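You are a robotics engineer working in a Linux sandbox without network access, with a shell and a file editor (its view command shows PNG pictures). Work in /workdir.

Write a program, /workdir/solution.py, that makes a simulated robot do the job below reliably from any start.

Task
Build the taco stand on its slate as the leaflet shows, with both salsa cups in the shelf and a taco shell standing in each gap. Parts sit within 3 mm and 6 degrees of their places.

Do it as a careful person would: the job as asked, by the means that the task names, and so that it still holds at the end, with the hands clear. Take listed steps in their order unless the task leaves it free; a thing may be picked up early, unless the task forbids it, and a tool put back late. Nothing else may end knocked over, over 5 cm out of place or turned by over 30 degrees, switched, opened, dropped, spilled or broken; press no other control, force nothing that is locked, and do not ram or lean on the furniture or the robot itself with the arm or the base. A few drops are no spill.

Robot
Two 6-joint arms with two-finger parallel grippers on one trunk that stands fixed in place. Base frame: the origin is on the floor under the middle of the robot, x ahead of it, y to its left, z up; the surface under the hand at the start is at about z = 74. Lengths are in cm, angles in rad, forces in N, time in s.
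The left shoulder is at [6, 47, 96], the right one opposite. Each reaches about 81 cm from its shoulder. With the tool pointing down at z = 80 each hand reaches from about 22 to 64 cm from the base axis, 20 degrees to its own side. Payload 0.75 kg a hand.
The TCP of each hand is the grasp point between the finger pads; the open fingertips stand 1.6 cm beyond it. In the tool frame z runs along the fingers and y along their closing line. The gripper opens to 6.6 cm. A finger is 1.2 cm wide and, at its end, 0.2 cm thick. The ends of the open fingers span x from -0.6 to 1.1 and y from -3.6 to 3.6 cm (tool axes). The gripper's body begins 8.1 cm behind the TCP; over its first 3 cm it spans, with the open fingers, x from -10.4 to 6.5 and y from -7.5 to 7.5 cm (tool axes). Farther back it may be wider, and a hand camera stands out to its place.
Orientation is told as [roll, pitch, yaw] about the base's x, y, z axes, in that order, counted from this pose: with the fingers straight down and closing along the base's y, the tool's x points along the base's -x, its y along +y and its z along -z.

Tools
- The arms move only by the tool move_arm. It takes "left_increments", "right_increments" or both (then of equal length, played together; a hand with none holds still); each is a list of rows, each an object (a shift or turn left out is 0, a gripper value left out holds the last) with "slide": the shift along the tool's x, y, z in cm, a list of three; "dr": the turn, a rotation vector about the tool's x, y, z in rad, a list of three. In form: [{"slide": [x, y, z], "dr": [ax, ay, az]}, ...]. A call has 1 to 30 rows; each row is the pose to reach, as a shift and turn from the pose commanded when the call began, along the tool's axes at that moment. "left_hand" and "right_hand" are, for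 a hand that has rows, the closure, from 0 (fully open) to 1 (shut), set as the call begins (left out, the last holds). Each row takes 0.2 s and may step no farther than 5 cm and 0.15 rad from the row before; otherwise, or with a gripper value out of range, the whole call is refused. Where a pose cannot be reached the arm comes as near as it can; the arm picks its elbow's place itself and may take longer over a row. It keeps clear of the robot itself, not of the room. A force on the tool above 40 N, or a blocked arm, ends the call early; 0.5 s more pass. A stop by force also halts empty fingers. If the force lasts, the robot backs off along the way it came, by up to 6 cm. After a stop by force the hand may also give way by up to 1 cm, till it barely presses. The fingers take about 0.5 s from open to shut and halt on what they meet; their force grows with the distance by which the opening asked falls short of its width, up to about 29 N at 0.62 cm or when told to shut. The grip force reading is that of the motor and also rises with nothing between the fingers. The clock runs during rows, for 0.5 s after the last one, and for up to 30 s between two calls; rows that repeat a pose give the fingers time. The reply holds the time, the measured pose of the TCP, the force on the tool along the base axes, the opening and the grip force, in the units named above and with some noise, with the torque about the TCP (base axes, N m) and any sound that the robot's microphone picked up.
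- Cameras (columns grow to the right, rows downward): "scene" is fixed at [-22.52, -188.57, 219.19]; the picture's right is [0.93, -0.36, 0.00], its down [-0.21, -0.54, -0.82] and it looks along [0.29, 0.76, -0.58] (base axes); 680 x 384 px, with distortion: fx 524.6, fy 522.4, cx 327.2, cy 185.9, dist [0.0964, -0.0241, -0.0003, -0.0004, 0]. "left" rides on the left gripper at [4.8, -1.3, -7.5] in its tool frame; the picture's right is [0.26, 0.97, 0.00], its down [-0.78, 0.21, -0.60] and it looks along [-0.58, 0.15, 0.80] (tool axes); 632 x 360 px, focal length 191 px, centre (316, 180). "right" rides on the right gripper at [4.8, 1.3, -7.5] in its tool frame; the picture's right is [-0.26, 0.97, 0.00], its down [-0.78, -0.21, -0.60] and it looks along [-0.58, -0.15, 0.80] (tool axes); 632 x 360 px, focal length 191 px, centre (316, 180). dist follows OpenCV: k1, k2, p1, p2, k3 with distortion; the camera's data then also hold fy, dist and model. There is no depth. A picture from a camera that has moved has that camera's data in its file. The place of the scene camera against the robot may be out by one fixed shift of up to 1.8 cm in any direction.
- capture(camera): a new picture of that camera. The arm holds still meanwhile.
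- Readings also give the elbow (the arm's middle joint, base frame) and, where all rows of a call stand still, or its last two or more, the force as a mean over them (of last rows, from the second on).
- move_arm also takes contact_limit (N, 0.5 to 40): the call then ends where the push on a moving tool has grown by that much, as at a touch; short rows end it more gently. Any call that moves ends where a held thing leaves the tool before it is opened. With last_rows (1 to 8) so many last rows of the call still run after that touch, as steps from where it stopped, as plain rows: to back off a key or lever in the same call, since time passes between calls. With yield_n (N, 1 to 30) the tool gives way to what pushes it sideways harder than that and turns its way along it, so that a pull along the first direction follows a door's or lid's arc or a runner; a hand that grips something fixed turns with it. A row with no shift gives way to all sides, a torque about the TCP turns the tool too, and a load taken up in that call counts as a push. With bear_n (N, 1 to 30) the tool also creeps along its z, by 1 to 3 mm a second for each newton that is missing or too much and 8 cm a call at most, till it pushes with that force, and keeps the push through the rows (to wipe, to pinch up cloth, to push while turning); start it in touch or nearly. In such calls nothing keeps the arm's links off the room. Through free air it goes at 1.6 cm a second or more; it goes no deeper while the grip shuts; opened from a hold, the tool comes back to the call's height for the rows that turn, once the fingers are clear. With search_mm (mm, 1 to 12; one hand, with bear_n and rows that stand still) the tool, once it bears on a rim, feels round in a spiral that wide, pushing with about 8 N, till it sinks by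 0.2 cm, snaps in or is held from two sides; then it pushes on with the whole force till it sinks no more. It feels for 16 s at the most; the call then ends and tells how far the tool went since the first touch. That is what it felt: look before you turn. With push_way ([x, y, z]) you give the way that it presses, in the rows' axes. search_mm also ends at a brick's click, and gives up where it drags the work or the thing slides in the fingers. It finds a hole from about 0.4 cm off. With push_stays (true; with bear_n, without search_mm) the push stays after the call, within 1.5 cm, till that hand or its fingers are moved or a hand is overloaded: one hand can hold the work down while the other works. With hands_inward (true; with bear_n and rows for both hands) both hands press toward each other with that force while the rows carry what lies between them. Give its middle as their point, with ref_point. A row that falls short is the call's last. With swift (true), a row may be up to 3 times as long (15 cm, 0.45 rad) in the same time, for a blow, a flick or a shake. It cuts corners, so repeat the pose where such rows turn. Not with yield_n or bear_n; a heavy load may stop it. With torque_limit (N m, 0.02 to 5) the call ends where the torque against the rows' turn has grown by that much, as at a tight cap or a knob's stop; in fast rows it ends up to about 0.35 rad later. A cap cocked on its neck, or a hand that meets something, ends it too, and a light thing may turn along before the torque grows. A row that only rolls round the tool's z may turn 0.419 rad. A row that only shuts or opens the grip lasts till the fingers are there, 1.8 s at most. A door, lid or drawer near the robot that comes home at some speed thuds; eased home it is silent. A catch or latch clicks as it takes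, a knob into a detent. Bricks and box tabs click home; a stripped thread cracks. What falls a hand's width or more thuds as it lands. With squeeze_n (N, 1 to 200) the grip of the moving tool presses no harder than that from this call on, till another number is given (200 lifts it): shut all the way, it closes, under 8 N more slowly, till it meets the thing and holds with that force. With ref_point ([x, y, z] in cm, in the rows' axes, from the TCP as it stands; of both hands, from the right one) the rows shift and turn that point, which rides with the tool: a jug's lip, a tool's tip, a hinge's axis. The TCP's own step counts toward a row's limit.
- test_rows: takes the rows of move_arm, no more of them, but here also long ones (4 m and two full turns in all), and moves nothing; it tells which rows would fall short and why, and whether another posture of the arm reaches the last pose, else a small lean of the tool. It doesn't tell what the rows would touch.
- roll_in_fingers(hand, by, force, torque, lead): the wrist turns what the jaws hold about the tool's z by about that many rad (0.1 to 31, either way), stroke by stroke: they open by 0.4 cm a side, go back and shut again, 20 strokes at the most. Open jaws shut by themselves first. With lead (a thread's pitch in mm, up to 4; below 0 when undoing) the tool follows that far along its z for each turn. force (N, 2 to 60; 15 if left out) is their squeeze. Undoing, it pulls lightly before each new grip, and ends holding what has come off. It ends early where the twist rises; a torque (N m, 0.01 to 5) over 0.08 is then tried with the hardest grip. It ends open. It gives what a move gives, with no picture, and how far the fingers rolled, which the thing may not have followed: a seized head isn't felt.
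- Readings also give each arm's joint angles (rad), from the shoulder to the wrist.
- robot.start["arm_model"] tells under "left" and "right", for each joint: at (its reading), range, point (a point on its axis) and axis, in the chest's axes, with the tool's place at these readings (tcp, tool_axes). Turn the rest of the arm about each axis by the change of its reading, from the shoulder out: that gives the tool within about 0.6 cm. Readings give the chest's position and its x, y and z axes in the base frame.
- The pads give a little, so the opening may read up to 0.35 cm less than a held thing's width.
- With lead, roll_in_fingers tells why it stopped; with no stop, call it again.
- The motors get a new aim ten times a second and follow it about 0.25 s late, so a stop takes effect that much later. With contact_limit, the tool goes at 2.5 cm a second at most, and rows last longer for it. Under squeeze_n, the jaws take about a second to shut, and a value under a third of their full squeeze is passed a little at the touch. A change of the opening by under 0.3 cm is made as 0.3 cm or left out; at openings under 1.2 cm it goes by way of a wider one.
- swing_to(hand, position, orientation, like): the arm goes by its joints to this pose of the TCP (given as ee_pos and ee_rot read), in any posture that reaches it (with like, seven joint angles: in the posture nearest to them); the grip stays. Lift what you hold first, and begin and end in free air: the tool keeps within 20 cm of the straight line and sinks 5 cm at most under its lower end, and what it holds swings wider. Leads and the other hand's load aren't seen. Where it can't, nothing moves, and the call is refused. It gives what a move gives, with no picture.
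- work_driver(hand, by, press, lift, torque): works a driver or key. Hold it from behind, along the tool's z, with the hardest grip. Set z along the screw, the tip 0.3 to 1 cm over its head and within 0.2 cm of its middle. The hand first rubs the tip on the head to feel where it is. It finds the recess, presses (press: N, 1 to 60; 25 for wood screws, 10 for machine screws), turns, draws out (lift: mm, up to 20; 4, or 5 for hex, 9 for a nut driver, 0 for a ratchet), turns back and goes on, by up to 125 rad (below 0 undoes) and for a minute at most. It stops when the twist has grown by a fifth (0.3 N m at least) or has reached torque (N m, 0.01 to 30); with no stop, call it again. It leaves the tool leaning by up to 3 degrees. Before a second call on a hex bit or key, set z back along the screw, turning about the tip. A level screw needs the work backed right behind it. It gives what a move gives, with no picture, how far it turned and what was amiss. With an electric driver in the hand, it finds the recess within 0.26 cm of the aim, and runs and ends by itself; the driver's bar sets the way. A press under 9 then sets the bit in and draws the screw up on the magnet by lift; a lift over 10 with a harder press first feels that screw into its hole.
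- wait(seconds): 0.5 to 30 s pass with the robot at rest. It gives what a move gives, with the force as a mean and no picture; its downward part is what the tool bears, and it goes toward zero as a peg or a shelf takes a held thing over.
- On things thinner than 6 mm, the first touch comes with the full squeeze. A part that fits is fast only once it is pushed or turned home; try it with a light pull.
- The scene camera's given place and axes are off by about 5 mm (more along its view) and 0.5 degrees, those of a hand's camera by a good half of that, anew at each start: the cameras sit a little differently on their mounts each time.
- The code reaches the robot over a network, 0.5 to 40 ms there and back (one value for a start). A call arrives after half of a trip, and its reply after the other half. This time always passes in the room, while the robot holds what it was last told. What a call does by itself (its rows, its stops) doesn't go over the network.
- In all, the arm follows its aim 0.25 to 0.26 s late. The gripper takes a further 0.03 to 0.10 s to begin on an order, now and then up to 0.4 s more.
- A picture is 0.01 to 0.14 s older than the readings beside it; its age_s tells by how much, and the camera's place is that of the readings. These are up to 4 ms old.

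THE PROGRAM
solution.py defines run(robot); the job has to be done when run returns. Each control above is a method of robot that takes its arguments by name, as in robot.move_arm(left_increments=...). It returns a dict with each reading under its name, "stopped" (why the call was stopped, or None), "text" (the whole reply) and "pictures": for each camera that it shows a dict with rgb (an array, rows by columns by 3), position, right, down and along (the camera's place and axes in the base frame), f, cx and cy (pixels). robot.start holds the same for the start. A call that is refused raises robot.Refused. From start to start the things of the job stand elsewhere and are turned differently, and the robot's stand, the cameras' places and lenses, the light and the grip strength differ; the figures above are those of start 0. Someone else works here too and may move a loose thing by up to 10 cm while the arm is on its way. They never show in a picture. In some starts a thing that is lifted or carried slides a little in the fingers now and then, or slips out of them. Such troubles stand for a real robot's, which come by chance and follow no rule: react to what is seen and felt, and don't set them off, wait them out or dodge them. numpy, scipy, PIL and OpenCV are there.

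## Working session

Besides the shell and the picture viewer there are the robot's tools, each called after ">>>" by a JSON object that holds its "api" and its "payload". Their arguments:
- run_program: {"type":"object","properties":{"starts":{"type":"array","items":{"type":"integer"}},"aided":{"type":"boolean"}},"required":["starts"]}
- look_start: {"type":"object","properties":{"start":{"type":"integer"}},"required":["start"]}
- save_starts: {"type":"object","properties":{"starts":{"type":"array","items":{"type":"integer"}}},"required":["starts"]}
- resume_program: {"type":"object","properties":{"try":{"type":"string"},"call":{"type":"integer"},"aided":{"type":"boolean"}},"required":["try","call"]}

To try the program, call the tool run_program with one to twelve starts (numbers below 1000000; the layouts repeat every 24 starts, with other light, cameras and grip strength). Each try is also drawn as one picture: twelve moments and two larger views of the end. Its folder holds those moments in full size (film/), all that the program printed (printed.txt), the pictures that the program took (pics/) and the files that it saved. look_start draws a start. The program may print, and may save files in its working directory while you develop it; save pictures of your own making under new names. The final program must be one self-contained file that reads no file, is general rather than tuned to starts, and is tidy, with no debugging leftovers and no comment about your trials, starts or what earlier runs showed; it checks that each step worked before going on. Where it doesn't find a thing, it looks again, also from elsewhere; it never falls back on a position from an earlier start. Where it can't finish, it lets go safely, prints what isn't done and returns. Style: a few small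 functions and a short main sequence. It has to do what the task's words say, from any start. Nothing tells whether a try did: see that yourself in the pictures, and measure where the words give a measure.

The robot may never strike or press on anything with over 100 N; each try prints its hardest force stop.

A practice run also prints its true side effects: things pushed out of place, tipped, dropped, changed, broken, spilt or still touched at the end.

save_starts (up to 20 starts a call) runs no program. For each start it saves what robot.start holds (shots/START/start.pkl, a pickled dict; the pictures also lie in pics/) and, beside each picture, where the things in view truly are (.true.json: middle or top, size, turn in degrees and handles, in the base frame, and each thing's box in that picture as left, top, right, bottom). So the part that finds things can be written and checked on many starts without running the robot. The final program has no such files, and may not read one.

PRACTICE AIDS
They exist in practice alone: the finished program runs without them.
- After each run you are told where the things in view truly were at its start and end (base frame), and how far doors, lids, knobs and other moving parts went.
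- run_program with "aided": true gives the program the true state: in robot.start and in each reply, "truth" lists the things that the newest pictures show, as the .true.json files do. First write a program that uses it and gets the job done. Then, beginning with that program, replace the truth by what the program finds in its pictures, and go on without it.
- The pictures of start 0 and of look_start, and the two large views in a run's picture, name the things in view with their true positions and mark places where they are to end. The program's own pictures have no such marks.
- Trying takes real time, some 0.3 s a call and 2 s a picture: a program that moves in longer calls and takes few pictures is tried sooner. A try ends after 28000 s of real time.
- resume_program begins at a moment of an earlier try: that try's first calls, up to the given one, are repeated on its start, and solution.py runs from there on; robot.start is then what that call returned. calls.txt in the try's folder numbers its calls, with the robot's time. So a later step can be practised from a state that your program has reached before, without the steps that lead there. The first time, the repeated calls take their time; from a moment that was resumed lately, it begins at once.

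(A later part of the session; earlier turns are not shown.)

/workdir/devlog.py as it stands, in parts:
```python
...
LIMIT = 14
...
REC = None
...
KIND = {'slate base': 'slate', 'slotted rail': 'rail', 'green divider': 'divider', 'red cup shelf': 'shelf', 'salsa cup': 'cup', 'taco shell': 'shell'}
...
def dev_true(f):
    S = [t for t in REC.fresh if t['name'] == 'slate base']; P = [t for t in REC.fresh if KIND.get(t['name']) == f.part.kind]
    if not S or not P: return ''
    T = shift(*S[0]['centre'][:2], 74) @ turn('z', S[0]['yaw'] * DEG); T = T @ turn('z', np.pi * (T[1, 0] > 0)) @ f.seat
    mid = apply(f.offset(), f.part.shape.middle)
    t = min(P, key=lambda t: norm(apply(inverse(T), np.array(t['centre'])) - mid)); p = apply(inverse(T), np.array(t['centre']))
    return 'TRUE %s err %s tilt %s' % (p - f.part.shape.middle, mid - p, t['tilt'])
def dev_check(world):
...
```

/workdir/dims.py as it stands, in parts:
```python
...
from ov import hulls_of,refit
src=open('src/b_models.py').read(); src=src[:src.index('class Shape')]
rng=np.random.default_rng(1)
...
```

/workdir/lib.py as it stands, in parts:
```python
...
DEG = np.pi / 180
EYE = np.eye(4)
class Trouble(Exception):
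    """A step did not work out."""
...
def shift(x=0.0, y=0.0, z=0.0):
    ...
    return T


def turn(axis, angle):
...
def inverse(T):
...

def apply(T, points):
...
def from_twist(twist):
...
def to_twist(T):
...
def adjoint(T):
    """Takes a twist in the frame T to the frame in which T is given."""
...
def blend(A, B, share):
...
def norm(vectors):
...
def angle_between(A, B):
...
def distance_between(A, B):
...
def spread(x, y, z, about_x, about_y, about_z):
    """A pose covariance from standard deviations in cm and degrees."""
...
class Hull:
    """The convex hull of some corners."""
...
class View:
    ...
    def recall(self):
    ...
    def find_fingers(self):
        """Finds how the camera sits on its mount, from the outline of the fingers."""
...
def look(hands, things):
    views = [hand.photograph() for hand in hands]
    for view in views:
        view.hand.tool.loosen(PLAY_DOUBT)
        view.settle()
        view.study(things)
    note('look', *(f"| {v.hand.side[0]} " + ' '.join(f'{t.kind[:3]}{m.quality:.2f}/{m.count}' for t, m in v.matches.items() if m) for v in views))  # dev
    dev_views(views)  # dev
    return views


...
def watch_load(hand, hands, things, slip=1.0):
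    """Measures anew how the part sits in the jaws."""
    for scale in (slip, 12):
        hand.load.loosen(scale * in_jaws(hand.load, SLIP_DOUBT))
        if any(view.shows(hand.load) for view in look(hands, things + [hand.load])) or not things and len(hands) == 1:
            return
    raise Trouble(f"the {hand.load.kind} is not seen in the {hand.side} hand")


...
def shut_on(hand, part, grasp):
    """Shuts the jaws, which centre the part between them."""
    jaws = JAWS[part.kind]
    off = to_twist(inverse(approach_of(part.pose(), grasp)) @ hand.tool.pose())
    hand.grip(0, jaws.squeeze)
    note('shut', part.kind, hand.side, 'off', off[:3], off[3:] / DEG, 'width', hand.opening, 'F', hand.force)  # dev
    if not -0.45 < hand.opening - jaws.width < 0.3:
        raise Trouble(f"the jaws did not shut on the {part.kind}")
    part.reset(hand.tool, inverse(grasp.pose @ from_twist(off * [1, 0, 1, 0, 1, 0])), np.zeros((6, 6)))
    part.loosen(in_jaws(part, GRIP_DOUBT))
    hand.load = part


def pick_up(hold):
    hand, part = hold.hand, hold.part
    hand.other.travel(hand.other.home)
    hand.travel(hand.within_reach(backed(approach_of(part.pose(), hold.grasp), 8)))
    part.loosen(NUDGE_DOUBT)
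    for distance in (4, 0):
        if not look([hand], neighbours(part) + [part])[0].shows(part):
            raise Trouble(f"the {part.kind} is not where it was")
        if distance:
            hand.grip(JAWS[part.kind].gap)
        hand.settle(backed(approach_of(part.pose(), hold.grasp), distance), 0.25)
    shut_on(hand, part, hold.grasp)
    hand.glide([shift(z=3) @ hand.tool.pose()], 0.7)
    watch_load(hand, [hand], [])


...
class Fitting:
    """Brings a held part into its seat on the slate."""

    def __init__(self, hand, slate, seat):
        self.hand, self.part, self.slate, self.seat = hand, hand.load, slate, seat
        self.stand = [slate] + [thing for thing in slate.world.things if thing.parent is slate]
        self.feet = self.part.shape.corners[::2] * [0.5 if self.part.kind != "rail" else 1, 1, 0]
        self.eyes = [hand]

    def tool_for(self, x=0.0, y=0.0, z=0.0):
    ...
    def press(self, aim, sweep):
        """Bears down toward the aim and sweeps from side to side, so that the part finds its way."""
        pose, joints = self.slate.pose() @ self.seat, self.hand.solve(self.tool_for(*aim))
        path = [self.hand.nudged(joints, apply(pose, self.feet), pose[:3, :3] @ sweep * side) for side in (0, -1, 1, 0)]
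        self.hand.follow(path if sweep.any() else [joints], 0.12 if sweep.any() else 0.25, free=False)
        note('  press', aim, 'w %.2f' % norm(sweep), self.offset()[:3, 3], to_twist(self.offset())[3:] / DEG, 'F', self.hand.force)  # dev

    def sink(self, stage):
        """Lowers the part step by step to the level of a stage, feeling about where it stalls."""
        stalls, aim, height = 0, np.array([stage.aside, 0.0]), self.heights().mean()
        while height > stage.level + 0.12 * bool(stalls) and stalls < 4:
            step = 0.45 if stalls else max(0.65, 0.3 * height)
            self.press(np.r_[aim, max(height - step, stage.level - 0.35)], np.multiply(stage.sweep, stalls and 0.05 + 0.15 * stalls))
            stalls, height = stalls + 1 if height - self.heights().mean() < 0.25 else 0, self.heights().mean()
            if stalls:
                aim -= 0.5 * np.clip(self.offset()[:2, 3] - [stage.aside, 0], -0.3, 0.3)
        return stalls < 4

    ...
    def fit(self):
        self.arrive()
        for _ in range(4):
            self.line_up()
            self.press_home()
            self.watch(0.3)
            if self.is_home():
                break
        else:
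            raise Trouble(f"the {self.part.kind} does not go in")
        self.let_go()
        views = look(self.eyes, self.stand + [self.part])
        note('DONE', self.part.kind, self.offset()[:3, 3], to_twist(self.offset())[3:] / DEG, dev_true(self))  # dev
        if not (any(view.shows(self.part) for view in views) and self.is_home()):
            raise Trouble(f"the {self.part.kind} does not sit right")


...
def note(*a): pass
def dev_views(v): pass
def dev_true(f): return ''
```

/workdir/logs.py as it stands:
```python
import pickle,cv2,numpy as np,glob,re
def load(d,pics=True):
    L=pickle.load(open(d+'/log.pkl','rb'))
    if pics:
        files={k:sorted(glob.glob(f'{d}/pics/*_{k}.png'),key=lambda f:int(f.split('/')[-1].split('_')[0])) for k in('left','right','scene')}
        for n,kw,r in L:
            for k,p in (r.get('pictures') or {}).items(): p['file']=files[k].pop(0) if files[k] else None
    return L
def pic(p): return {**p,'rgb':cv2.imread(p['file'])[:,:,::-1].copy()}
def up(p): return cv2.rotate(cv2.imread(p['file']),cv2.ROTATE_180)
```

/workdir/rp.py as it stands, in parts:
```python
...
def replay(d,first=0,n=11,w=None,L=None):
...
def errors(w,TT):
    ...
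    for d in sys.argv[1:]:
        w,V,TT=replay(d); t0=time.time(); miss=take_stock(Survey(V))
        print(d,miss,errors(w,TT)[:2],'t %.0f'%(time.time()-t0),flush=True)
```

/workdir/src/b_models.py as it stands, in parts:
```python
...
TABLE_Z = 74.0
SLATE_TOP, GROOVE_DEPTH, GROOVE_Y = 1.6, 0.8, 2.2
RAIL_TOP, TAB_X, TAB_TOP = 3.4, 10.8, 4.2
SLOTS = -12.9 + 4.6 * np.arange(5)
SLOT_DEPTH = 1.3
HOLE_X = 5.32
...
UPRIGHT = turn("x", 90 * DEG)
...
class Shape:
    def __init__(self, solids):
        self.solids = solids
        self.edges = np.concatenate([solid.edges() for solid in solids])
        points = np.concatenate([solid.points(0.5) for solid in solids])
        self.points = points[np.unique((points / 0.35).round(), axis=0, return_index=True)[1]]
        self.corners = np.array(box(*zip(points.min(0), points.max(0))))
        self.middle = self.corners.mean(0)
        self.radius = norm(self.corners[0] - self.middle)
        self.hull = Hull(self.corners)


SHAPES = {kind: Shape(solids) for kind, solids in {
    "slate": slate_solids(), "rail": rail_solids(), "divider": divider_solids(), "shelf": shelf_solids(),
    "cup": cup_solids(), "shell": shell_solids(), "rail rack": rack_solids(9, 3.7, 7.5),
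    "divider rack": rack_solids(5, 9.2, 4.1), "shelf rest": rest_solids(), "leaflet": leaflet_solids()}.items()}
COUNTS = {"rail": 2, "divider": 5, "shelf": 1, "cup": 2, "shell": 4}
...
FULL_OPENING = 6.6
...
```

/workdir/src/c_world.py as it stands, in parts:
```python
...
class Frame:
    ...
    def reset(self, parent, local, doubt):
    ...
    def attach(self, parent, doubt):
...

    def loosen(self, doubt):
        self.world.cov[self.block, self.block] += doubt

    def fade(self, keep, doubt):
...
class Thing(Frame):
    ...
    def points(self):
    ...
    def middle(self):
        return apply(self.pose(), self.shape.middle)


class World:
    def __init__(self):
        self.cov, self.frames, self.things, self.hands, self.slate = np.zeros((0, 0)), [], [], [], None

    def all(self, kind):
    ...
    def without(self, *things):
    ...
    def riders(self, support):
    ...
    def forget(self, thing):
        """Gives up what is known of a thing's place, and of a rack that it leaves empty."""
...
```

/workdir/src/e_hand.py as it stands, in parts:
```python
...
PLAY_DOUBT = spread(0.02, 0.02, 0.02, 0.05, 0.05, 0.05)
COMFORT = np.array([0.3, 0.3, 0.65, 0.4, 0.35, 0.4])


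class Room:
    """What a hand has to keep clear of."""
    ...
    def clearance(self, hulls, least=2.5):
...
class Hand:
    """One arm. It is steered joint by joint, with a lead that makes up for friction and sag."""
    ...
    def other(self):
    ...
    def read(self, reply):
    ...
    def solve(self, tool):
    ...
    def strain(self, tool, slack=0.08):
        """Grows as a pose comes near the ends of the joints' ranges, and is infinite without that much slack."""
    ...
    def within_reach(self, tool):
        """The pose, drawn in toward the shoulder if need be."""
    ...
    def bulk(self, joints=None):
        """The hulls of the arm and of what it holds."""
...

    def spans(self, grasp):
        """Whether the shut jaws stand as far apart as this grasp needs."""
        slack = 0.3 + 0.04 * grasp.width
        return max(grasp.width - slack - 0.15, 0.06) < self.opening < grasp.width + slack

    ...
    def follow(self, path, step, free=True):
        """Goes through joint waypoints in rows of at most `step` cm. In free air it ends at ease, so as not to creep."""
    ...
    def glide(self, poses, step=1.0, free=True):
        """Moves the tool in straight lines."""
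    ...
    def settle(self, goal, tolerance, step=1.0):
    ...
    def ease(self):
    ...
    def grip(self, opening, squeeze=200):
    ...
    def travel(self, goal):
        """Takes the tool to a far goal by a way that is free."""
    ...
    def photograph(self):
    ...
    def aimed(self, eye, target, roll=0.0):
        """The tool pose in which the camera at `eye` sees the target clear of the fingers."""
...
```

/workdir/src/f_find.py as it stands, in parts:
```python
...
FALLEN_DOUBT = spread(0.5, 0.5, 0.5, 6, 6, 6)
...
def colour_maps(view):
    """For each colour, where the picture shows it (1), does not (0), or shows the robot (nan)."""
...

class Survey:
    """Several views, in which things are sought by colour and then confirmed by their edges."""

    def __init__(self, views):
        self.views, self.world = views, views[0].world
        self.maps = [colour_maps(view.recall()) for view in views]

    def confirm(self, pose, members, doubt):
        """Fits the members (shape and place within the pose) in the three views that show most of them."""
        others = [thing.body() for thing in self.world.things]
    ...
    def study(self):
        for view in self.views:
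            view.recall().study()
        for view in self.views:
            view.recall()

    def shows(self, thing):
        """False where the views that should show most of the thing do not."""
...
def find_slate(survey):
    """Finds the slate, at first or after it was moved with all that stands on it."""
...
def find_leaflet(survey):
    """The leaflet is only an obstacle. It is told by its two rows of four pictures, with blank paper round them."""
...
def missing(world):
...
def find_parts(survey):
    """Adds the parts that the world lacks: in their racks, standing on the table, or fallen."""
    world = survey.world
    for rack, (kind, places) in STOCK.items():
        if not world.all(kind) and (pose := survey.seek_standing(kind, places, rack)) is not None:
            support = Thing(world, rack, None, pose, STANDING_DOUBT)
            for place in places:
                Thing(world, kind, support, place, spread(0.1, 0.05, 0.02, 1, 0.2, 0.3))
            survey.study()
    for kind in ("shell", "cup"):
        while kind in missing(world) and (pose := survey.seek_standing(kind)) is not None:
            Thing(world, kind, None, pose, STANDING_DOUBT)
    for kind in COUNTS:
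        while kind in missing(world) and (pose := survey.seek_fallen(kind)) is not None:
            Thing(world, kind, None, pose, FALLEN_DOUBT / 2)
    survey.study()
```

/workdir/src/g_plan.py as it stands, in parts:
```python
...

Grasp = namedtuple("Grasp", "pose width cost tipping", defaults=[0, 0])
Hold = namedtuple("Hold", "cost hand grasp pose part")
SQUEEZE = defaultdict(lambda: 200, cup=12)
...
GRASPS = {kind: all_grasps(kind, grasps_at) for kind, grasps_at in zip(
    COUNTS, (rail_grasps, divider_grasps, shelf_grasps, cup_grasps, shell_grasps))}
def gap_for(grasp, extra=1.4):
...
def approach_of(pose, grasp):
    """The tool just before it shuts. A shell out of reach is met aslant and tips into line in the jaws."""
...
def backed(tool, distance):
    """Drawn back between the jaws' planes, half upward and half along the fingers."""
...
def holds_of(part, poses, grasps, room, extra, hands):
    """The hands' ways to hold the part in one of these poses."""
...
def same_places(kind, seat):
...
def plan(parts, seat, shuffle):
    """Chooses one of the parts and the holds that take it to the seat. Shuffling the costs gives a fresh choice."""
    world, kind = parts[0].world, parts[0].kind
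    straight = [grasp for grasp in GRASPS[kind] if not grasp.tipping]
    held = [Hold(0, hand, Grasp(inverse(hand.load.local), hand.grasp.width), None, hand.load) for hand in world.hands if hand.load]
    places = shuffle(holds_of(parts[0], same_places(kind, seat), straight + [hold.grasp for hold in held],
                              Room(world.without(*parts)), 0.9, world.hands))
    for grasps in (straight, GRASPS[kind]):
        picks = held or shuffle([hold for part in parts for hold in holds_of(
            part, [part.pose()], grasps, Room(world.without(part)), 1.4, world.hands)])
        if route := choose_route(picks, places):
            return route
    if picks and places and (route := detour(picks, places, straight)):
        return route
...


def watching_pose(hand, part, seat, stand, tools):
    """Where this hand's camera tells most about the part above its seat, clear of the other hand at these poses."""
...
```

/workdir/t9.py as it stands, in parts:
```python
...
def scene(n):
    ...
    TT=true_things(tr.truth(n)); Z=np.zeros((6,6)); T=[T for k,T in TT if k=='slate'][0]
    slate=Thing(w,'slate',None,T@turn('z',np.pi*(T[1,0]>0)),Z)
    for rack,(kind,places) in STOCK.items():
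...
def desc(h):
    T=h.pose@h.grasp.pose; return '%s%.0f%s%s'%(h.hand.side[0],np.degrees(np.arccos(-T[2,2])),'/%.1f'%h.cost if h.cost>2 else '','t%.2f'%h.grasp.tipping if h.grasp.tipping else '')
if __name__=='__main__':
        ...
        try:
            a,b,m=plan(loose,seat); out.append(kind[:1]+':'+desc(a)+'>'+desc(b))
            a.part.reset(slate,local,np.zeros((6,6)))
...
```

```bash
cd /workdir && cat > src/h_seats.py <<'EOF'


# ---------------------------------------------------------------- the stand

RAIL_FOOT = SLATE_TOP - GROOVE_DEPTH
DECK_LEVEL = RAIL_FOOT + RAIL_TOP
Seat = namedtuple("Seat", "kind local")
SEATS = ([Seat("rail", shift(0, y, RAIL_FOOT)) for y in (GROOVE_Y, -GROOVE_Y)]
         + [Seat("divider", shift(x, 0, DECK_LEVEL - 2 * SLOT_DEPTH) @ turn("z", 90 * DEG)) for x in SLOTS]
         + [Seat("shelf", shift(TAB_X, 0, DECK_LEVEL) @ turn("z", 90 * DEG))]
         + [Seat("cup", shift(TAB_X, y, SLATE_TOP)) for y in (HOLE_X, -HOLE_X)]
         + [Seat("shell", shift(x, 0, DECK_LEVEL) @ turn("z", 90 * DEG)) for x in (SLOTS[:-1] + SLOTS[1:]) / 2])
FREE_STANDING = ("cup", "shell")


def stand_of(world):
    return [world.slate] + world.riders(world.slate)


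def open_seats(world):
    return [seat for seat in SEATS if not any(thing.seat is seat for thing in world.things)]


def nearest_place(part, seat):
    """The seat, turned as the part is turned where that makes no difference."""
    return min(same_places(seat.kind, seat.local), key=lambda local: angle_between(part.world.slate.pose() @ local, part.pose()))


def sits(part, seat, play):
    """Whether the part is down in the seat. One that stands free also has to be within `play` of its middle."""
    offset = inverse(part.world.slate.pose() @ nearest_place(part, seat)) @ part.pose()
    off_middle = norm((apply(offset, part.shape.middle) - part.shape.middle)[:2])
    askew = np.arccos(min(offset[2, 2], 1)) if part.kind == "cup" else angle_between(EYE, offset)
    return (abs(apply(offset, part.shape.feet)[:, 2]).max() < 0.4 and askew < 4.5 * DEG
            and off_middle < (play if part.kind in FREE_STANDING else 0.45))


def record(part, seat):
    """Notes that the part is in its seat. Where slots hold it, that tells its place better than the pictures do."""
    part.seat = seat
    if part.kind not in FREE_STANDING:
        part.reset(part.world.slate, nearest_place(part, seat), spread(0.06, 0.04, 0.02, 0.7, 0.2, 0.3))
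    elif part.parent is not part.world.slate:
        part.attach(part.world.slate, spread(0.1, 0.1, 0.05, 0.5, 0.5, 1))
EOF
cat > src/i_skills.py <<'EOF'


# ---------------------------------------------------------------- looking

SURVEY = {"left": [((38, 8, 104), (50, 4)), ((31, 10, 106), (27, 8)), ((34, 26, 108), (26, 26)),
                   ((38, 26, 107), (42, 26)), ((44, 28, 107), (56, 28))],
          "right": [((38, -12, 105), (50, -8)), ((34, -14, 108), (27, -14)), ((34, -46, 108), (26, -46)),
                    ((40, -44, 107), (42, -44)), ((48, -52, 107), (57, -52)), ((47, -26, 107), (59, -26))]}
PINCH_DOUBT = spread(0.15, 0.03, 0.15, 0.5, 2, 0.5)
SPAN_DOUBT = spread(0.15, 0.06, 0.15, 2, 2, 2)
SLIP_DOUBT = spread(0.25, 0.02, 0.25, 0.3, 3, 0.3)
NUDGE_DOUBT = spread(0.25, 0.25, 0.02, 0.3, 0.3, 2)


def tour(hand, stops):
    """Pictures from several stops, each an eye point and a point on the table."""
    views = []
    for eye, target in stops:
        hand.travel(hand.within_reach(hand.aimed(eye, (*target, TABLE_Z))))
        views.append(hand.photograph())
        views[-1].find_fingers()
    hand.travel(hand.home)
    return views


def look(hands, things):
    views = [hand.photograph() for hand in hands]
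    for view in views:
        view.hand.tool.loosen(PLAY_DOUBT)
        view.settle()
        view.study(things)
    note('look', *(f"| {v.hand.side[0]} " + ' '.join(f'{t.kind[:3]}{m.quality:.2f}/{m.count}' for t, m in v.matches.items() if m) for v in views))  # dev
    dev_views(views)  # dev
    return views


def watch_load(hand, eyes, things=(), slip=0.15):
    """Measures anew how the part sits in the jaws. Gives the views, or None where they do not show it."""
    if not hand.spans(hand.grasp):
        raise Trouble(f"the {hand.load.kind} is gone from the {hand.side} hand")
    for doubt in (slip * SLIP_DOUBT, 4 * SLIP_DOUBT + SPAN_DOUBT, 25 * SLIP_DOUBT):
        hand.load.loosen(doubt, hand.tool.pose())
        views = look(eyes, [*things, hand.load])
        if any(view.shows(hand.load) for view in views):
            return views
        if len(eyes) == 1 and not things:
            return None
    raise Trouble(f"the {hand.load.kind} is not seen in the {hand.side} hand")


def neighbours(part):
    return [thing for thing in part.world.without(part)
            if thing.kind != "leaflet" and norm(thing.middle() - part.middle()) < 10 + thing.shape.radius]


# ---------------------------------------------------------------- handling

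def shut_on(hand, part, grasp):
    """Shuts the jaws, which centre the part between them."""
    off = to_twist(inverse(approach_of(part.pose(), grasp)) @ hand.tool.pose())
    hand.grasp = grasp
    hand.grip(0, SQUEEZE[part.kind])
    note('shut', part.kind, hand.side, 'off', off[:3], off[3:] / DEG, 'width', hand.opening, 'F', hand.force)  # dev
    if not hand.spans(grasp):
        raise Trouble(f"the jaws did not shut on the {part.kind}")
    part.reset(hand.tool, inverse(grasp.pose @ from_twist(off * [1, 0, 1, 0, 1, 0])), np.zeros((6, 6)))
    part.loosen(SPAN_DOUBT if grasp.width > 1 else PINCH_DOUBT, hand.tool.pose())
    hand.load = part


def pick_up(hold):
    hand, part = hold.hand, hold.part
    hand.other.travel(hand.other.home)
    hand.travel(hand.within_reach(backed(approach_of(part.pose(), hold.grasp), 8)))
    part.unsettle(NUDGE_DOUBT)
    for distance in (4, 0):
        if not look([hand], neighbours(part) + [part])[0].shows(part):
            raise Trouble(f"the {part.kind} is not where it was")
        if distance:
            hand.grip(gap_for(hold.grasp))
        hand.settle(backed(approach_of(part.pose(), hold.grasp), distance), 0.25)
    shut_on(hand, part, hold.grasp)
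    hand.glide([hand.within_reach(shift(z=3) @ hand.tool.pose())], 0.7)
    watch_load(hand, [hand], slip=1)


def hand_over(hold, meeting):
    taker, giver, part = hold.hand, hold.hand.other, hold.hand.other.load
    giver.travel(meeting @ inverse(part.local))
    taker.travel(part.pose() @ hold.grasp.pose @ shift(z=-8))
    watch_load(giver, [giver, taker], slip=1)
    taker.grip(gap_for(hold.grasp))
    taker.settle(part.pose() @ hold.grasp.pose @ shift(z=-4), 0.25)
    watch_load(giver, [giver, taker], slip=0.05)
    taker.settle(part.pose() @ hold.grasp.pose, 0.2)
    shut_on(taker, part, hold.grasp)
    giver.load = None
    giver.grip(gap_for(giver.grasp))
    giver.glide([giver.tool.pose() @ shift(z=-6)])
    watch_load(taker, [taker, giver], slip=1)
    go_home(giver)


def go_home(hand):
    hand.travel(hand.home)
    if not hand.load and hand.opening < FULL_OPENING - 0.3:
        hand.grip(FULL_OPENING)


def back_off(hand):
    """Leaves whatever the hand is at, by the freest of the straight ways."""
    room, tool = hand.room(), hand.tool.pose()
    if not hand.load and hand.grasp and hand.opening < gap_for(hand.grasp, 0.5):
        hand.grip(max(gap_for(hand.grasp, 0.9), hand.opening + 0.9))
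    if room.clearance(hand.bulk()) < 2:
        ways = [shift(z=5) @ tool] if hand.load else [backed(tool, 5), tool @ shift(z=-5), shift(z=5) @ tool]
        hand.glide([max(map(hand.within_reach, ways), key=lambda way: sum(
            room.clearance(hand.bulk(hand.solve(blend(tool, way, share))), 0.8) for share in (0.3, 0.6, 1)))], 0.7)


def put_down(hand):
    """Leaves the held part on a free spot of the table, standing if the arm can do that."""
    part, room = hand.load, Room(hand.world.without(hand.load))
    for lie in (EYE, UPRIGHT, inverse(UPRIGHT), turn("x", np.pi)):
        poses = [rested(part.shape, shift(x, y, TABLE_Z) @ turn("z", yaw) @ lie @ shift(*-part.shape.middle), np.inf)
                 for x, y, yaw in product((30, 37, 44), range(-48, 40, 6), np.arange(0, 360, 45) * DEG)]
        poses = [pose for pose in poses if room.clearance([(part.shape.hull, shift(z=3) @ pose @ shift())], 3) > 2.5
                 and min(thing.shape.hull.distance(apply(inverse(thing.pose()) @ pose, part.shape.points)).min()
                         for thing in hand.world.without(part)) > 2]
        if holds := holds_of(part, poses, [hand.present_grasp()], room, 0.9, [hand]):
            pose = min(holds, key=lambda hold: hold.cost).pose
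            hand.travel(shift(z=3) @ pose @ inverse(part.local))
            watch_load(hand, [hand])
            hand.glide([pose @ inverse(part.local)], 0.4)
            return let_go(hand, None)
    raise Trouble(f"there is no room to put the {part.kind} down")


def let_go(hand, support):
    part, hand.load = hand.load, None
    part.attach(support, spread(0.1, 0.1, 0.15, 1.5, 1, 1))
    hand.grip(gap_for(hand.grasp, 0.9))
    hand.glide([hand.within_reach(backed(hand.tool.pose(), 4))], 0.8)


# ---------------------------------------------------------------- setting a part in

Stage = namedtuple("Stage", "level floor aside sweep")
HOVER = {"rail": 1.3, "divider": 3.1, "shelf": 1.3, "cup": 4.0, "shell": 0.8}
# A divider goes down a little aside, so that the rails' slots take it first, and then slides onto its notches.
# Cups and shells stop short of the ground, which would drag them off the middle.
STAGES = {"rail": [Stage(0.1, -0.25, 0, (0, 1, 0))], "shelf": [Stage(0.1, -0.25, 0, (1, 0, 0))],
          "divider": [Stage(SLOT_DEPTH + 0.22, SLOT_DEPTH - 0.13, 0.45, (0, 1, 0)), Stage(0.1, -0.25, 0, (1, 0, 0))],
          "cup": [Stage(0.45, 0.22, 0, (0.5, 0.5, 0))], "shell": [Stage(0.45, 0.22, 0, (0, 0, 0))]}
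LETTING_HEIGHT = 0.12


class Fitting:
    """Brings a held part into its seat on the slate."""

    def __init__(self, hand, seat, place):
        self.hand, self.part, self.seat, self.slate = hand, hand.load, seat, hand.world.slate
        self.local, self.stand = inverse(self.slate.pose()) @ place, stand_of(hand.world)
        self.feet, self.eyes = self.part.shape.feet, [hand]

    def place(self):
        return self.slate.pose() @ self.local

    def tool_for(self, x=0.0, y=0.0, z=0.0):
        return self.place() @ shift(x, y, z) @ inverse(self.part.local)

    def offset(self):
        return inverse(self.place()) @ self.part.pose()

    def height(self):
        return self.offset()[2, 3]

    def watch(self, slip):
        views = watch_load(self.hand, self.eyes, self.stand, slip)
        note('  off', self.offset()[:3, 3], to_twist(self.offset())[3:] / DEG, dev_true(self))  # dev
        if not any(view.shows(thing) for view in views for thing in self.stand if thing.kind != "rail"):
            raise Trouble("the stand is not where it was")

    def arrive(self):
        """Holds the part over its seat, with the other hand's camera looking on from the side."""
        hand, hover = self.hand, HOVER[self.part.kind]
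        hand.travel(hand.within_reach(self.tool_for(z=hover + 3)))
        tools = [self.tool_for(z=hover), self.tool_for(z=hover + 3), self.tool_for(), backed(self.tool_for(), 6)]
        if (pose := watching_pose(hand.other, self.part, self.place(), self.stand, tools)) is not None:
            hand.other.travel(pose)
            self.eyes = [hand.other, hand]
        self.watch(1)
        hulls = hand.hulls(hand.solve(self.tool_for()), gap_for(hand.grasp, 0.9))
        if hand.strain(self.tool_for(), -0.03) == np.inf or Room(hand.world.without(self.part)).clearance(hulls) < -0.15:
            raise Trouble(f"the {self.part.kind} has slid too far in the jaws")

    def line_up(self):
        aim = np.array([STAGES[self.part.kind][0].aside, 0, HOVER[self.part.kind]])
        for _ in range(3):
            self.hand.glide([self.tool_for(*aim)], 0.6)
            self.watch(0.03)
            if norm((apply(self.offset(), self.feet) - self.feet - aim)[:, :2]).max() < 0.22:
                return

    def nudged(self, joints, offset):
        return self.hand.nudged(joints, apply(self.place(), self.feet), self.place()[:3, :3] @ offset)

    def press(self, aim, sweep):
        """Bears down toward the aim and sweeps from side to side, so that the part finds its way."""
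        joints = self.hand.solve(self.tool_for(*aim))
        if sweep.any():
            self.hand.follow([self.nudged(joints, sweep * side) for side in (0, -1, 1, 0)], 0.12, free=False)
        else:
            self.hand.follow([joints], 0.25, free=False)
        note('  press', aim, 'w %.2f' % norm(sweep), self.offset()[:3, 3], to_twist(self.offset())[3:] / DEG, 'F', self.hand.force)  # dev

    def sink(self, stage):
        """Lowers the part step by step to the level of a stage, feeling about where it stalls."""
        stalls, aim, height = 0, np.array([stage.aside, 0.0]), self.height()
        while height > stage.level + 0.12 * bool(stalls) and stalls < 4:
            step = 0.45 if stalls else max(0.65, 0.3 * height)
            self.press(np.r_[aim, max(height - step, stage.floor)], np.multiply(stage.sweep, stalls and 0.05 + 0.15 * stalls))
            stalls, height = stalls + 1 if height - self.height() < 0.25 else 0, self.height()
            aim = np.clip(aim - 0.5 * np.clip(self.offset()[:2, 3] - [stage.aside, 0], -0.3, 0.3), -0.5 + stage.aside * np.eye(2)[0], 0.5 + stage.aside * np.eye(2)[0])
        return stalls < 4

    def centre(self):
        """Brings a part that no slot guides to the middle of its seat, just off the ground."""
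        for _ in range(4):
            error = [0, 0, LETTING_HEIGHT] - self.offset()[:3, 3]
            if norm(error * [1, 1, 0.5]) < 0.045 or norm(error) > 0.8:
                return
            self.hand.follow([self.nudged(self.hand.joints, error)], 0.2)
            note('  centre', error, '->', self.offset()[:3, 3], to_twist(self.offset())[3:] / DEG)  # dev

    def lower(self):
        all(self.sink(stage) for stage in STAGES[self.part.kind])
        self.hand.ease()
        self.watch(0.3)
        if self.part.kind in FREE_STANDING:
            self.centre()
            self.watch(0.03)
            self.centre()
        return sits(self.part, self.seat, 0.25)

    def fit(self):
        self.arrive()
        for _ in range(4):
            self.line_up()
            if self.lower():
                break
        else:
            raise Trouble(f"the {self.part.kind} does not go in")
        let_go(self.hand, self.slate)
        self.slate.loosen(spread(0.05, 0.05, 0, 0, 0, 0.15))
        views = look(self.eyes, self.stand + [self.part])
        note('SET', self.part.kind, self.offset()[:3, 3], to_twist(self.offset())[3:] / DEG, dev_true(self))  # dev
        if not any(view.shows(self.part) for view in views):
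            raise Trouble(f"the {self.part.kind} did not stay in its place")
        go_home(self.hand)
EOF
cat > src/z_main.py <<'EOF'


# ---------------------------------------------------------------- the job

TOUR_OFFSETS = [(0, 0, 0), (3, -5, -2), (-3, 5, 1)]
PATIENCE = 6


def free_hands(world):
    return [hand for hand in world.hands if not hand.load]


def loose_parts(world):
    """The parts that lie or stand about, or stand free in their seats."""
    return [thing for thing in world.without(*(hand.load for hand in world.hands))
            if thing.kind in COUNTS and (thing.kind in FREE_STANDING or not thing.seat)]


def withdraw(world):
    """Takes both hands home, wherever a step broke off. A part that is still held stays in the hand."""
    for hand in sorted(world.hands, key=lambda hand: hand.load is not None):
        hand.ease()
        if hand.load and not hand.spans(hand.grasp):
            world.forget(hand.load)
            hand.load = None
        back_off(hand)
    for hand in sorted(world.hands, key=lambda hand: distance_between(hand.tool.pose(), hand.home), reverse=True):
        go_home(hand)


def take_stock(world, views):
    """Brings the world up to date with these views."""
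    for part in loose_parts(world):
        part.unsettle(NUDGE_DOUBT)
    survey = Survey(views)
    find_slate(survey)
    if not world.all("leaflet"):
        find_leaflet(survey)
    for part in loose_parts(world):
        if not survey.shows(part):
            world.forget(part)
    find_parts(survey)
    for part in loose_parts(world):
        part.seat = None
        for seat in open_seats(world):
            if seat.kind == part.kind and sits(part, seat, 0.28):
                record(part, seat)
    note('STOCK missing', missing(world), 'open', len(open_seats(world)), dev_check(world))  # dev


def survey_table(world, setbacks):
    """Looks the table over, and again from other places while a part is missing."""
    views = []
    for offset in np.roll(TOUR_OFFSETS, -setbacks, 0):
        for hand in free_hands(world):
            views += tour(hand, [(eye + offset, target) for eye, target in SURVEY[hand.side]])
        take_stock(world, views)
        if not missing(world):
            return


def candidates(world, kind):
    """The parts to choose from: the one in hand, else those that lie on the stand, else all of the kind."""
    parts = [part for part in world.all(kind) if not part.seat]
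    strays = [part for part in parts if np.all(abs(apply(inverse(world.slate.pose()), part.middle())[:2]) < [17, 9.5])]
    if not parts:
        raise Trouble(f"a {kind} is not to be found")
    return [hand.load for hand in world.hands if hand.load] or strays or parts


def install(world, seat, shuffle):
    """Takes a part to its seat. One that ends up off the middle is set anew."""
    for play in (0.17, 0.22, 0.28):
        route = plan(candidates(world, seat.kind), world.slate.pose() @ seat.local, shuffle)
        note('PLAN', seat.kind, route[0][0].part.middle(), *('%s %.1f tilt %d w %.1f%s' % (h.hand.side, h.cost, np.degrees(np.arccos(-h.grasp.pose[2, 2])), h.grasp.width, ' meet' * (m is not None)) for h, m in route))  # dev
        for hold, meeting in route:
            if meeting is not None:
                hand_over(hold, meeting)
            elif not hold.hand.load:
                pick_up(hold)
        part = hold.hand.load
        Fitting(hold.hand, seat, hold.pose).fit()
        if sits(part, seat, play):
            note('DONE', part.kind)  # dev
            return record(part, seat)
    raise Trouble(f"the {seat.kind} does not sit right")


def review(world):
    """Looks the finished stand over from close by."""
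    views, slate = [], world.slate.pose()
    for hand, way in zip(world.hands, (-1, 1)):
        go_home(hand)
    for hand, way in zip(world.hands, (-1, 1)):
        views += tour(hand, [(apply(slate, np.array(eye) * [way, 1, 1]), apply(slate, np.array([way * x, 0, 0]))[:2])
                             for eye, x in (((4, -14, 26), 3), ((20, -10, 26), 7))])
    take_stock(world, views)
    dev_review(world)  # dev
    if open_seats(world):
        raise Trouble("a part has not stayed in its place")


def build(world, setbacks):
    """Goes on with the job from whatever state it is in. After setbacks it tries other holds."""
    random = np.random.default_rng(setbacks)

    def shuffle(holds):
        return [hold._replace(cost=hold.cost + max(setbacks - 1, 0) * random.random()) for hold in holds]
    withdraw(world)
    survey_table(world, setbacks)
    for hand in world.hands:
        if hand.load and setbacks % 3 == 0:
            put_down(hand)
    held = [hand.load.kind for hand in world.hands if hand.load]
    for seat in sorted(open_seats(world), key=lambda seat: seat.kind not in held):
        if len(SEATS) - len(open_seats(world)) >= LIMIT: return  # dev
        install(world, seat, shuffle)
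        setbacks = 0
    review(world)


def give_up(world):
    try:
        withdraw(world)
        for hand in world.hands:
            if hand.load:
                put_down(hand)
                go_home(hand)
    except Trouble as trouble:
        print("Stopped where it is:", trouble)
    print("Not done:", ", ".join(seat.kind for seat in open_seats(world)) or "the last check")


def run(robot):
    world = World()
    for side in ("left", "right"):
        Hand(robot, world, side)
    setbacks, fewest_open = 0, len(SEATS)
    while setbacks <= PATIENCE:
        try:
            build(world, setbacks)
            return print("The taco stand is built.")
        except Trouble as trouble:
            print("Setback:", trouble)
            note('TROUBLE', trouble)  # dev
        setbacks = 1 if len(open_seats(world)) < fewest_open else setbacks + 1
        fewest_open = min(fewest_open, len(open_seats(world)))
    give_up(world)
EOF
python - <<'EOF'
import re
def sub(f,a,b):
    s=open(f).read(); assert s.count(a)==1,(f,a,s.count(a)); open(f,'w').write(s.replace(a,b))
sub('src/c_world.py','''    def loosen(self, doubt):
        self.world.cov[self.block, self.block] += doubt
''','''    def loosen(self, doubt, axes=None):
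        """Adds a doubt, told in the frame's own axes or in these."""
        A = np.eye(6) if axes is None else adjoint(inverse(self.pose()) @ axes)
        self.world.cov[self.block, self.block] += A @ doubt @ A.T
''')
sub('src/c_world.py','''        return apply(self.pose(), self.shape.middle)
''','''        return apply(self.pose(), self.shape.middle)

    def unsettle(self, doubt):
        """Adds a doubt that is told in the room's axes, about the point under the thing's middle."""
        self.loosen(doubt, shift(*self.middle()[:2], self.points()[:, 2].min()))
''')
sub('src/b_models.py','''        self.hull = Hull(self.corners)
''','''        self.hull = Hull(self.corners)
        self.feet = self.corners[::2] * [0.7, 0.7, 0]
        self.faces = ConvexHull(points).equations
''')
sub('src/e_hand.py','''    def spans(self, grasp):''','''    def present_grasp(self):
        return Grasp(inverse(self.load.local), self.grasp.width)

    def spans(self, grasp):''')
sub('src/e_hand.py','''COMFORT = np.array([0.3, 0.3, 0.65, 0.4, 0.35, 0.4])
''','''COMFORT = np.array([0.3, 0.3, 0.65, 0.4, 0.35, 0.4])
Grasp = namedtuple("Grasp", "pose width cost tipping", defaults=[0, 0])
''')
sub('src/g_plan.py','''Grasp = namedtuple("Grasp", "pose width cost tipping", defaults=[0, 0])
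''','')
sub('src/g_plan.py','Hold(0, hand, Grasp(inverse(hand.load.local), hand.grasp.width), None, hand.load)','Hold(0, hand, hand.present_grasp(), None, hand.load)')
sub('src/f_find.py','''        self.maps = [colour_maps(view.recall()) for view in views]
''','''        self.study()
        self.maps = [colour_maps(view) for view in views]
''')
sub('src/f_find.py','''        for view in self.views:
            view.recall()

''','''        for view in self.views:
            view.recall()
        for hand in self.world.hands:
            hand.read(hand.reply)

''')
sub('src/f_find.py','''class Survey:
''','''def rested(shape, pose, within=0.7):
    """The pose laid onto the table, on the face that is nearly down, if the part lies that near to it."""
    normals, heights = shape.faces[:, :3] @ pose[:3, :3].T, -shape.faces @ np.r_[shape.middle, 1]
    k = np.argmin(heights + 100 * (normals[:, 2] > min(-0.98, normals[:, 2].min())))
    middle = apply(pose, shape.middle)
    if abs(middle[2] - TABLE_Z - heights[k]) > within:
        return None
    tip = from_twist([0, 0, 0, *np.cross(normals[k], [0, 0, -1])])
    return shift(*middle[:2], TABLE_Z + heights[k]) @ tip @ shift(*-middle) @ pose


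class Survey:
''')
sub('src/f_find.py','''            Thing(world, kind, None, pose, FALLEN_DOUBT / 2)
''','''            flat = rested(SHAPES[kind], pose)
            part = Thing(world, kind, None, pose if flat is None else flat, np.zeros((6, 6)))
            part.unsettle(FALLEN_DOUBT / 2 if flat is None else spread(0.5, 0.5, 0.03, 0.7, 0.7, 4))
''')
sub('src/i_skills.py','''            aim = np.clip(aim - 0.5 * np.clip(self.offset()[:2, 3] - [stage.aside, 0], -0.3, 0.3), -0.5 + stage.aside * np.eye(2)[0], 0.5 + stage.aside * np.eye(2)[0])
''','''            lead = np.clip(lead + 0.5 * np.clip(aim - self.offset()[:2, 3], -0.3, 0.3), -0.5, 0.5)
''')
sub('src/i_skills.py','''        stalls, aim, height = 0, np.array([stage.aside, 0.0]), self.height()
''','''        stalls, aim, lead, height = 0, np.array([stage.aside, 0.0]), 0, self.height()
''')
sub('src/i_skills.py','np.r_[aim, max(height - step, stage.floor)]','np.r_[aim + lead, max(height - step, stage.floor)]')
sub('src/i_skills.py','''        poses = [pose for pose in poses if room.clearance([(part.shape.hull, shift(z=3) @ pose @ shift())], 3) > 2.5
                 and min(thing.shape.hull.distance(apply(inverse(thing.pose()) @ pose, part.shape.points)).min()
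                         for thing in hand.world.without(part)) > 2]
''','''        poses = [pose for pose in poses if taken.query(apply(pose, part.shape.points[::10])[:, :2])[0].min() > 2.5]
''')
sub('src/i_skills.py','''    part, room = hand.load, Room(hand.world.without(hand.load))
''','''    part, room = hand.load, Room(hand.world.without(hand.load))
    taken = cKDTree(np.concatenate(room.clouds)[:, :2])
''')
sub('src/z_main.py','''    for hand, way in zip(world.hands, (-1, 1)):
        go_home(hand)
''','''    withdraw(world)
''')
EOF
cat >> devlog.py <<'EOF'
def dev_review(world):
    T = {}
    for n, kw, r in REC.log[-14:]:
        for t in r.get('truth') or []: T[(t['name'], tuple(t['centre']))] = t
    S = [t for t in T.values() if t['name'] == 'slate base']
    if not S: return
    P = shift(*S[0]['centre'][:2], 74) @ turn('z', S[0]['yaw'] * DEG); P = P @ turn('z', np.pi * (P[1, 0] > 0)); out = []
    for seat in SEATS:
        mid = apply(seat.local, SHAPES[seat.kind].middle); c = [apply(inverse(P), np.array(t['centre'])) - mid for t in T.values() if KIND.get(t['name']) == seat.kind]
        est = [apply(inverse(world.slate.pose()), t.middle()) - mid for t in world.things if t.seat is seat]
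        out.append('%s%.2f/%.2f' % (seat.kind[0], min(map(norm, c), default=9), norm(est[0]) if est else 9))
    note('REVIEW true/est', *out); print(*[o.split('/')[0] for o in out])
EOF
sed -i 's/def dev_true(f): return ''/&/' dev.sh; cat > dev.sh <<'EOF'
#!/bin/bash
# development build
cd /workdir; cat src/[a-z]_*.py > lib.py; echo -e "\nLIMIT=14\ndef note(*a): pass\ndef dev_views(v): pass\ndef dev_true(f): return ''\ndef dev_check(w): return ''\ndef dev_review(w): pass" >> lib.py
cat src/[a-z]_*.py devlog.py $1 > solution.py; python -m py_compile solution.py
EOF
sed -i 's/@ f.seat$/@ f.local/' devlog.py; grep -n 'f.local' devlog.py; ./dev.sh; python -c "import time;t=time.time();import lib;print(time.time()-t,{k:len(v) for k,v in lib.GRASPS.items()})"; python -m pyflakes solution.py 2>&1 | head
```

```text
40:    T = shift(*S[0]['centre'][:2], 74) @ turn('z', S[0]['yaw'] * DEG); T = T @ turn('z', np.pi * (T[1, 0] > 0)) @ f.local
0.9986677169799805 {'rail': 189, 'divider': 154, 'shelf': 270, 'cup': 432, 'shell': 990}
python3.13: No module named pyflakes
```

```bash
cd /workdir && export OMP_NUM_THREADS=1 && python - <<'EOF'
s=open('t9.py').read()
s=s.replace("slate=Thing(w,'slate',None,T@turn('z',np.pi*(T[1,0]>0)),Z)","slate=w.slate=Thing(w,'slate',None,T@turn('z',np.pi*(T[1,0]>0)),Z)")
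s=s.replace("T=h.pose@h.grasp.pose;","T=(EYE if h.pose is None else h.pose)@h.grasp.pose;")
s=s.replace("""a,b,m=plan(loose,seat); out.append(kind[:1]+':'+desc(a)+'>'+desc(b))""","""R=plan(loose,seat,lambda h:h); a=R[0][0]; out.append(kind[:1]+':'+''.join(('>' if m is not None else '=' if k else '')+desc(h) for k,(h,m) in enumerate(R)))""")
open('t9.py','w').write(s)
EOF
(python t9.py 'range(0,12)' > tmp/p0.txt 2>&1 & python t9.py 'range(12,24)' > tmp/p1.txt 2>&1; wait); cat tmp/p0.txt tmp/p1.txt
```

```text
0 6s r:r15=r15 r:r15=r15 d:l15=l15 d:l15=l15 d:l30=l30 d:l52/2.2=l52 d:l30>r62 s:r42=r42 c:r0=r0 c:r15=r15 s:r43>l31 s:r31=r31 s:r17=r17 s:r7=r7
1 4s r:l15=l15 r:l15=l15 d:l0=l0 d:l0=l0 d:l15=l15 d:l15=l15 d:l30=l30 s:l42=l42/2.2 c:r42=r42 c:r15=r15 s:r43>l31 s:r43>l31 s:r43>l31 s:r31/6.3t0.38=r31
2 4s r:l30/2.6=l30/4.1 r:r15=r15 d:l30=l30 d:l42>r42 d:l52>r30 d:l52>r30 d:l30>r52 s:l42>r52 c:r30=r30 c:r0=r0 s:r31=r31 s:r31=r31 s:r17=r17 s:r17=r17
3 5s r:r15=r15/2.5 r:r15=r15 d:l15=l15 d:l30=l30 d:l52>r42 d:l15>r62/3.9 d:l15>r62/4.1 s:l30>r52 c:r15=r15 c:r0=r0 s:r31=r31 s:r17=r17 s:r17=r17 s:r17=r17
4 5s r:r15=r15/2.2 r:r15=r15 d:l15=l15 d:l30=l30 d:l42=l42 d:l42>r42 d:l30>r52 s:l30>r42 c:r15=r15 c:r0=r0 s:r43=r43/2.7 s:r31=r31 s:r17=r17 s:r17=r17
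5 6s r:r15=r15 r:r0=r0 d:l0=l0 d:l0=l0 d:l15=l15 d:l42=l42 d:l52>r42 s:l30>r42 c:r0=r0 c:r0=r0 s:r43=r43/2.4 s:r31=r31 s:r17=r17 s:r7=r7
6 6s r:r30=r30 r:r30=r30 d:l15=l15 d:l15=l15 d:l15=l15 d:l30=l30 d:l42=l42 s:l42=l42 c:r15=r15 c:r15=r15 s:r43>l31 s:r43>l31 s:r52=r52/2.8 s:r17>l62/2.4
7 5s r:r30=r30 r:r15=r15 d:l15=l15 d:l15=l15 d:l30=l30 d:l42>r42 d:l42>r42 s:l30>r42 c:r15=r15 c:r15=r15 s:r43=r43/2.8 s:r31=r31 s:r17=r17 s:r7=r7
8 7s r:l15=l15 r:l0=l0 d:l0=l0 d:l0=l0 d:l0=l0 d:l15=l15 d:l15=l15 s:l15/2.4=l15 c:r15=r15 c:r0=r0 s:r43>l31 s:r43>l31 s:r31=r31/3.4 s:r17=r17
9 4s r:r30=r30/2.5 r:r30=r30 d:l30=l30 d:l42=l42 d:l42=l42 d:l42>r42 d:l42>r42 s:l30>r42 c:r30=r30 c:r0=r0 s:r43>l31 s:r43=r43/2.2 s:r31=r31 s:r17=r17
10 5s r:l15=l15 r:l15=l15 d:l0=l0 d:l0=l0 d:l15=l15 d:l15=l15 d:l30=l30 s:l30>r42 c:r30=r30 c:r0=r0 s:r43>l31 s:r43=r43/3.2 s:r31=r31 s:r17=r17
11 4s r:l30=l30/2.5 r:l30=l30 d:l15=l15 d:l15=l15 d:l30=l30 d:l42=l42 d:l52>r30 s:l30>r42 c:r30=r30 c:r0=r0 s:r43>l31 s:r52=r52/3.3 s:r43=r43 s:r17=r17
12 4s r:r30=r30/2.5 r:r15=r15 d:l30=l30 d:l42=l42 d:l52>r30 d:l52>r30 d:l30>r52 s:l30>r52 c:r30=r30 c:r0=r0 s:r31=r31 s:r31=r31 s:r17=r17 s:r17=r17
13 5s r:r30=r30 r:r15=r15 d:l15=l15 d:l15=l15 d:l15=l15 d:l15>r62/4.6 d:l15>r62/4.0 s:l30>r42 c:r15=r15 c:r30=r30 s:r43>l31 s:r43>l31 s:r31=r31 s:r17=r17
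14 5s r:r15=r15 r:r15=r15 d:l30=l30 d:l42=l42 d:l52>r30 d:l42>r42 d:l42>r42 s:l30>r42 c:r15=r15 c:r30=r30 s:r31=r31 s:r17=r17 s:r17=r17 s:r7=r7
15 6s r:r15=r15 r:r15=r15 d:l0=l0 d:l15=l15 d:l15=l15 d:l42=l42 d:l42>r42 s:l42>r30 c:r0=r0 c:r15=r15 s:r31=r31/2.3 s:r17=r17 s:r17=r17 s:r7=r7
16 6s r:r15=r15 r:r0=r0 d:l15=l15 d:l30=l30 d:l52>r30 d:l52>r30 d:l52>r30 s:r30=r30 c:r0=r0 c:r0=r0 s:r17=r17 s:r7=r7 s:r7=r7 s:r17=r17
17 5s r:l30=l30 r:l15=l15 d:l0=l0 d:l15=l15 d:l30=l30 d:l42=l42 d:l42>r42 s:l15>r62 c:r30=r30 c:r0=r0 s:r52=r52/3.4 s:r31=r31 s:r17=r17 s:r17=r17
18 5s r:r30=r30 r:r15=r15 d:l30=l30 d:l30=l30 d:l42>r42 d:l52>r30 d:l52>r30 s:r30=r30 c:r15=r15 c:r0=r0 s:r43=r43/2.3 s:r31=r31 s:r17=r17 s:r17=r17
19 4s r:l42/2.8=l42/3.0 r:l42/2.2=l42/2.7 d:l30=l30 d:l52=l52 d:l52>r42 d:l52>r30 d:l30>r62 s:l42>r30 c:r42=r42 c:r15=r15 s:r43=r43 s:r31=r31 s:r31=r31 s:r17=r17
20 5s r:r30=r30 r:r15=r15 d:l15=l15 d:l15=l15 d:l30=l30 d:l52=l52 d:l52>r30 s:l30>r42 c:r15=r15 c:r0=r0 s:r43>l31 s:r31=r31 s:r31=r31 s:r17=r17
21 5s r:l15=l15 r:l0=l0 d:l0=l0 d:l0=l0 d:l15=l15 d:l15=l15 d:l30=l30 s:l42=l42 c:r15=r15 c:r0=r0 s:r43>l31 s:r43>l31 s:r31=r31 s:r17=r17
22 4s r:l30>r42/3.2 r:r30=r30/2.7 d:l30=l30 d:l30=l30 d:l30=l30 d:l52=l52 d:l52>r42 s:l30>r42 c:r30=r30 c:r15=r15 s:r43>l31 s:r31>l43 s:r31>l52/2.1 s:r31=r31
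23 5s r:r15=r15 r:r0=r0 d:l52=l52 d:l52>r42 d:l15>r62/3.9 d:l15>r62/3.9 d:l15>r62/3.9 s:r30=r30 c:r0=r0 c:r15=r15 s:r31=r31 s:r17=r17 s:r7=r7 s:r7=r7
```

```bash
cd /workdir && export OMP_NUM_THREADS=1 && python - <<'EOF'
s=open('rp.py').read()
s=s.replace("""w,V,TT=replay(d); t0=time.time(); miss=take_stock(Survey(V))
        print(d,miss,errors(w,TT)[:2],'t %.0f'%(time.time()-t0),flush=True)""","""w,V,TT=replay(d); t0=time.time(); take_stock(w,V); L=w.all('leaflet')[0]
        print(d,missing(w),[(e,k[0]) for e,k in errors(w,TT)[:2]],'leaflet',L.middle(),'t %.0f'%(time.time()-t0),flush=True)""")
open('rp.py','w').write(s)
EOF
D=(runs/012_*); (python rp.py ${D[@]:0:6} > tmp/p0.txt 2>&1 & python rp.py ${D[@]:6} > tmp/p1.txt 2>&1; wait); cat tmp/p0.txt tmp/p1.txt
```

```text
runs/012_start49 [] [(np.float64(1.3), 'shell'), (np.float64(1.1), 'shell')] leaflet [83.27 18.19 87.11] t 10
runs/012_start50 [] [(np.float64(0.6), 'shell'), (np.float64(0.6), 'divider')] leaflet [ 86.49 -21.26  87.11] t 9
runs/012_start52 [] [(np.float64(0.2), 'shelf'), (np.float64(0.2), 'rail')] leaflet [77.45  6.78 87.11] t 9
runs/012_start53 [] [(np.float64(0.5), 'shelf'), (np.float64(0.5), 'divider')] leaflet [69.38  7.3  87.11] t 9
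runs/012_start54 [] [(np.float64(0.6), 'slate'), (np.float64(0.6), 'shell')] leaflet [78.49 -0.26 87.11] t 9
runs/012_start55 [] [(np.float64(0.6), 'shell'), (np.float64(0.4), 'shell')] leaflet [77.38  6.7  87.11] t 9
runs/012_start57 [] [(np.float64(0.6), 'cup'), (np.float64(0.5), 'shell')] leaflet [78.45 -9.78 87.11] t 10
runs/012_start58 [] [(np.float64(1.3), 'shell'), (np.float64(1.2), 'shell')] leaflet [76.49 -1.26 87.11] t 9
runs/012_start59 [] [(np.float64(0.7), 'shell'), (np.float64(0.5), 'shell')] leaflet [78.49 -2.74 87.11] t 9
runs/012_start60 [] [(np.float64(0.7), 'shell'), (np.float64(0.7), 'shell')] leaflet [ 76.49 -15.26  87.11] t 9
runs/012_start62 [] [(np.float64(0.4), 'shell'), (np.float64(0.4), 'shell')] leaflet [71.45 -3.22 87.11] t 10
runs/012_start63 [] [(np.float64(0.9), 'shell'), (np.float64(0.8), 'shell')] leaflet [73.27 -7.19 87.11] t 9
```

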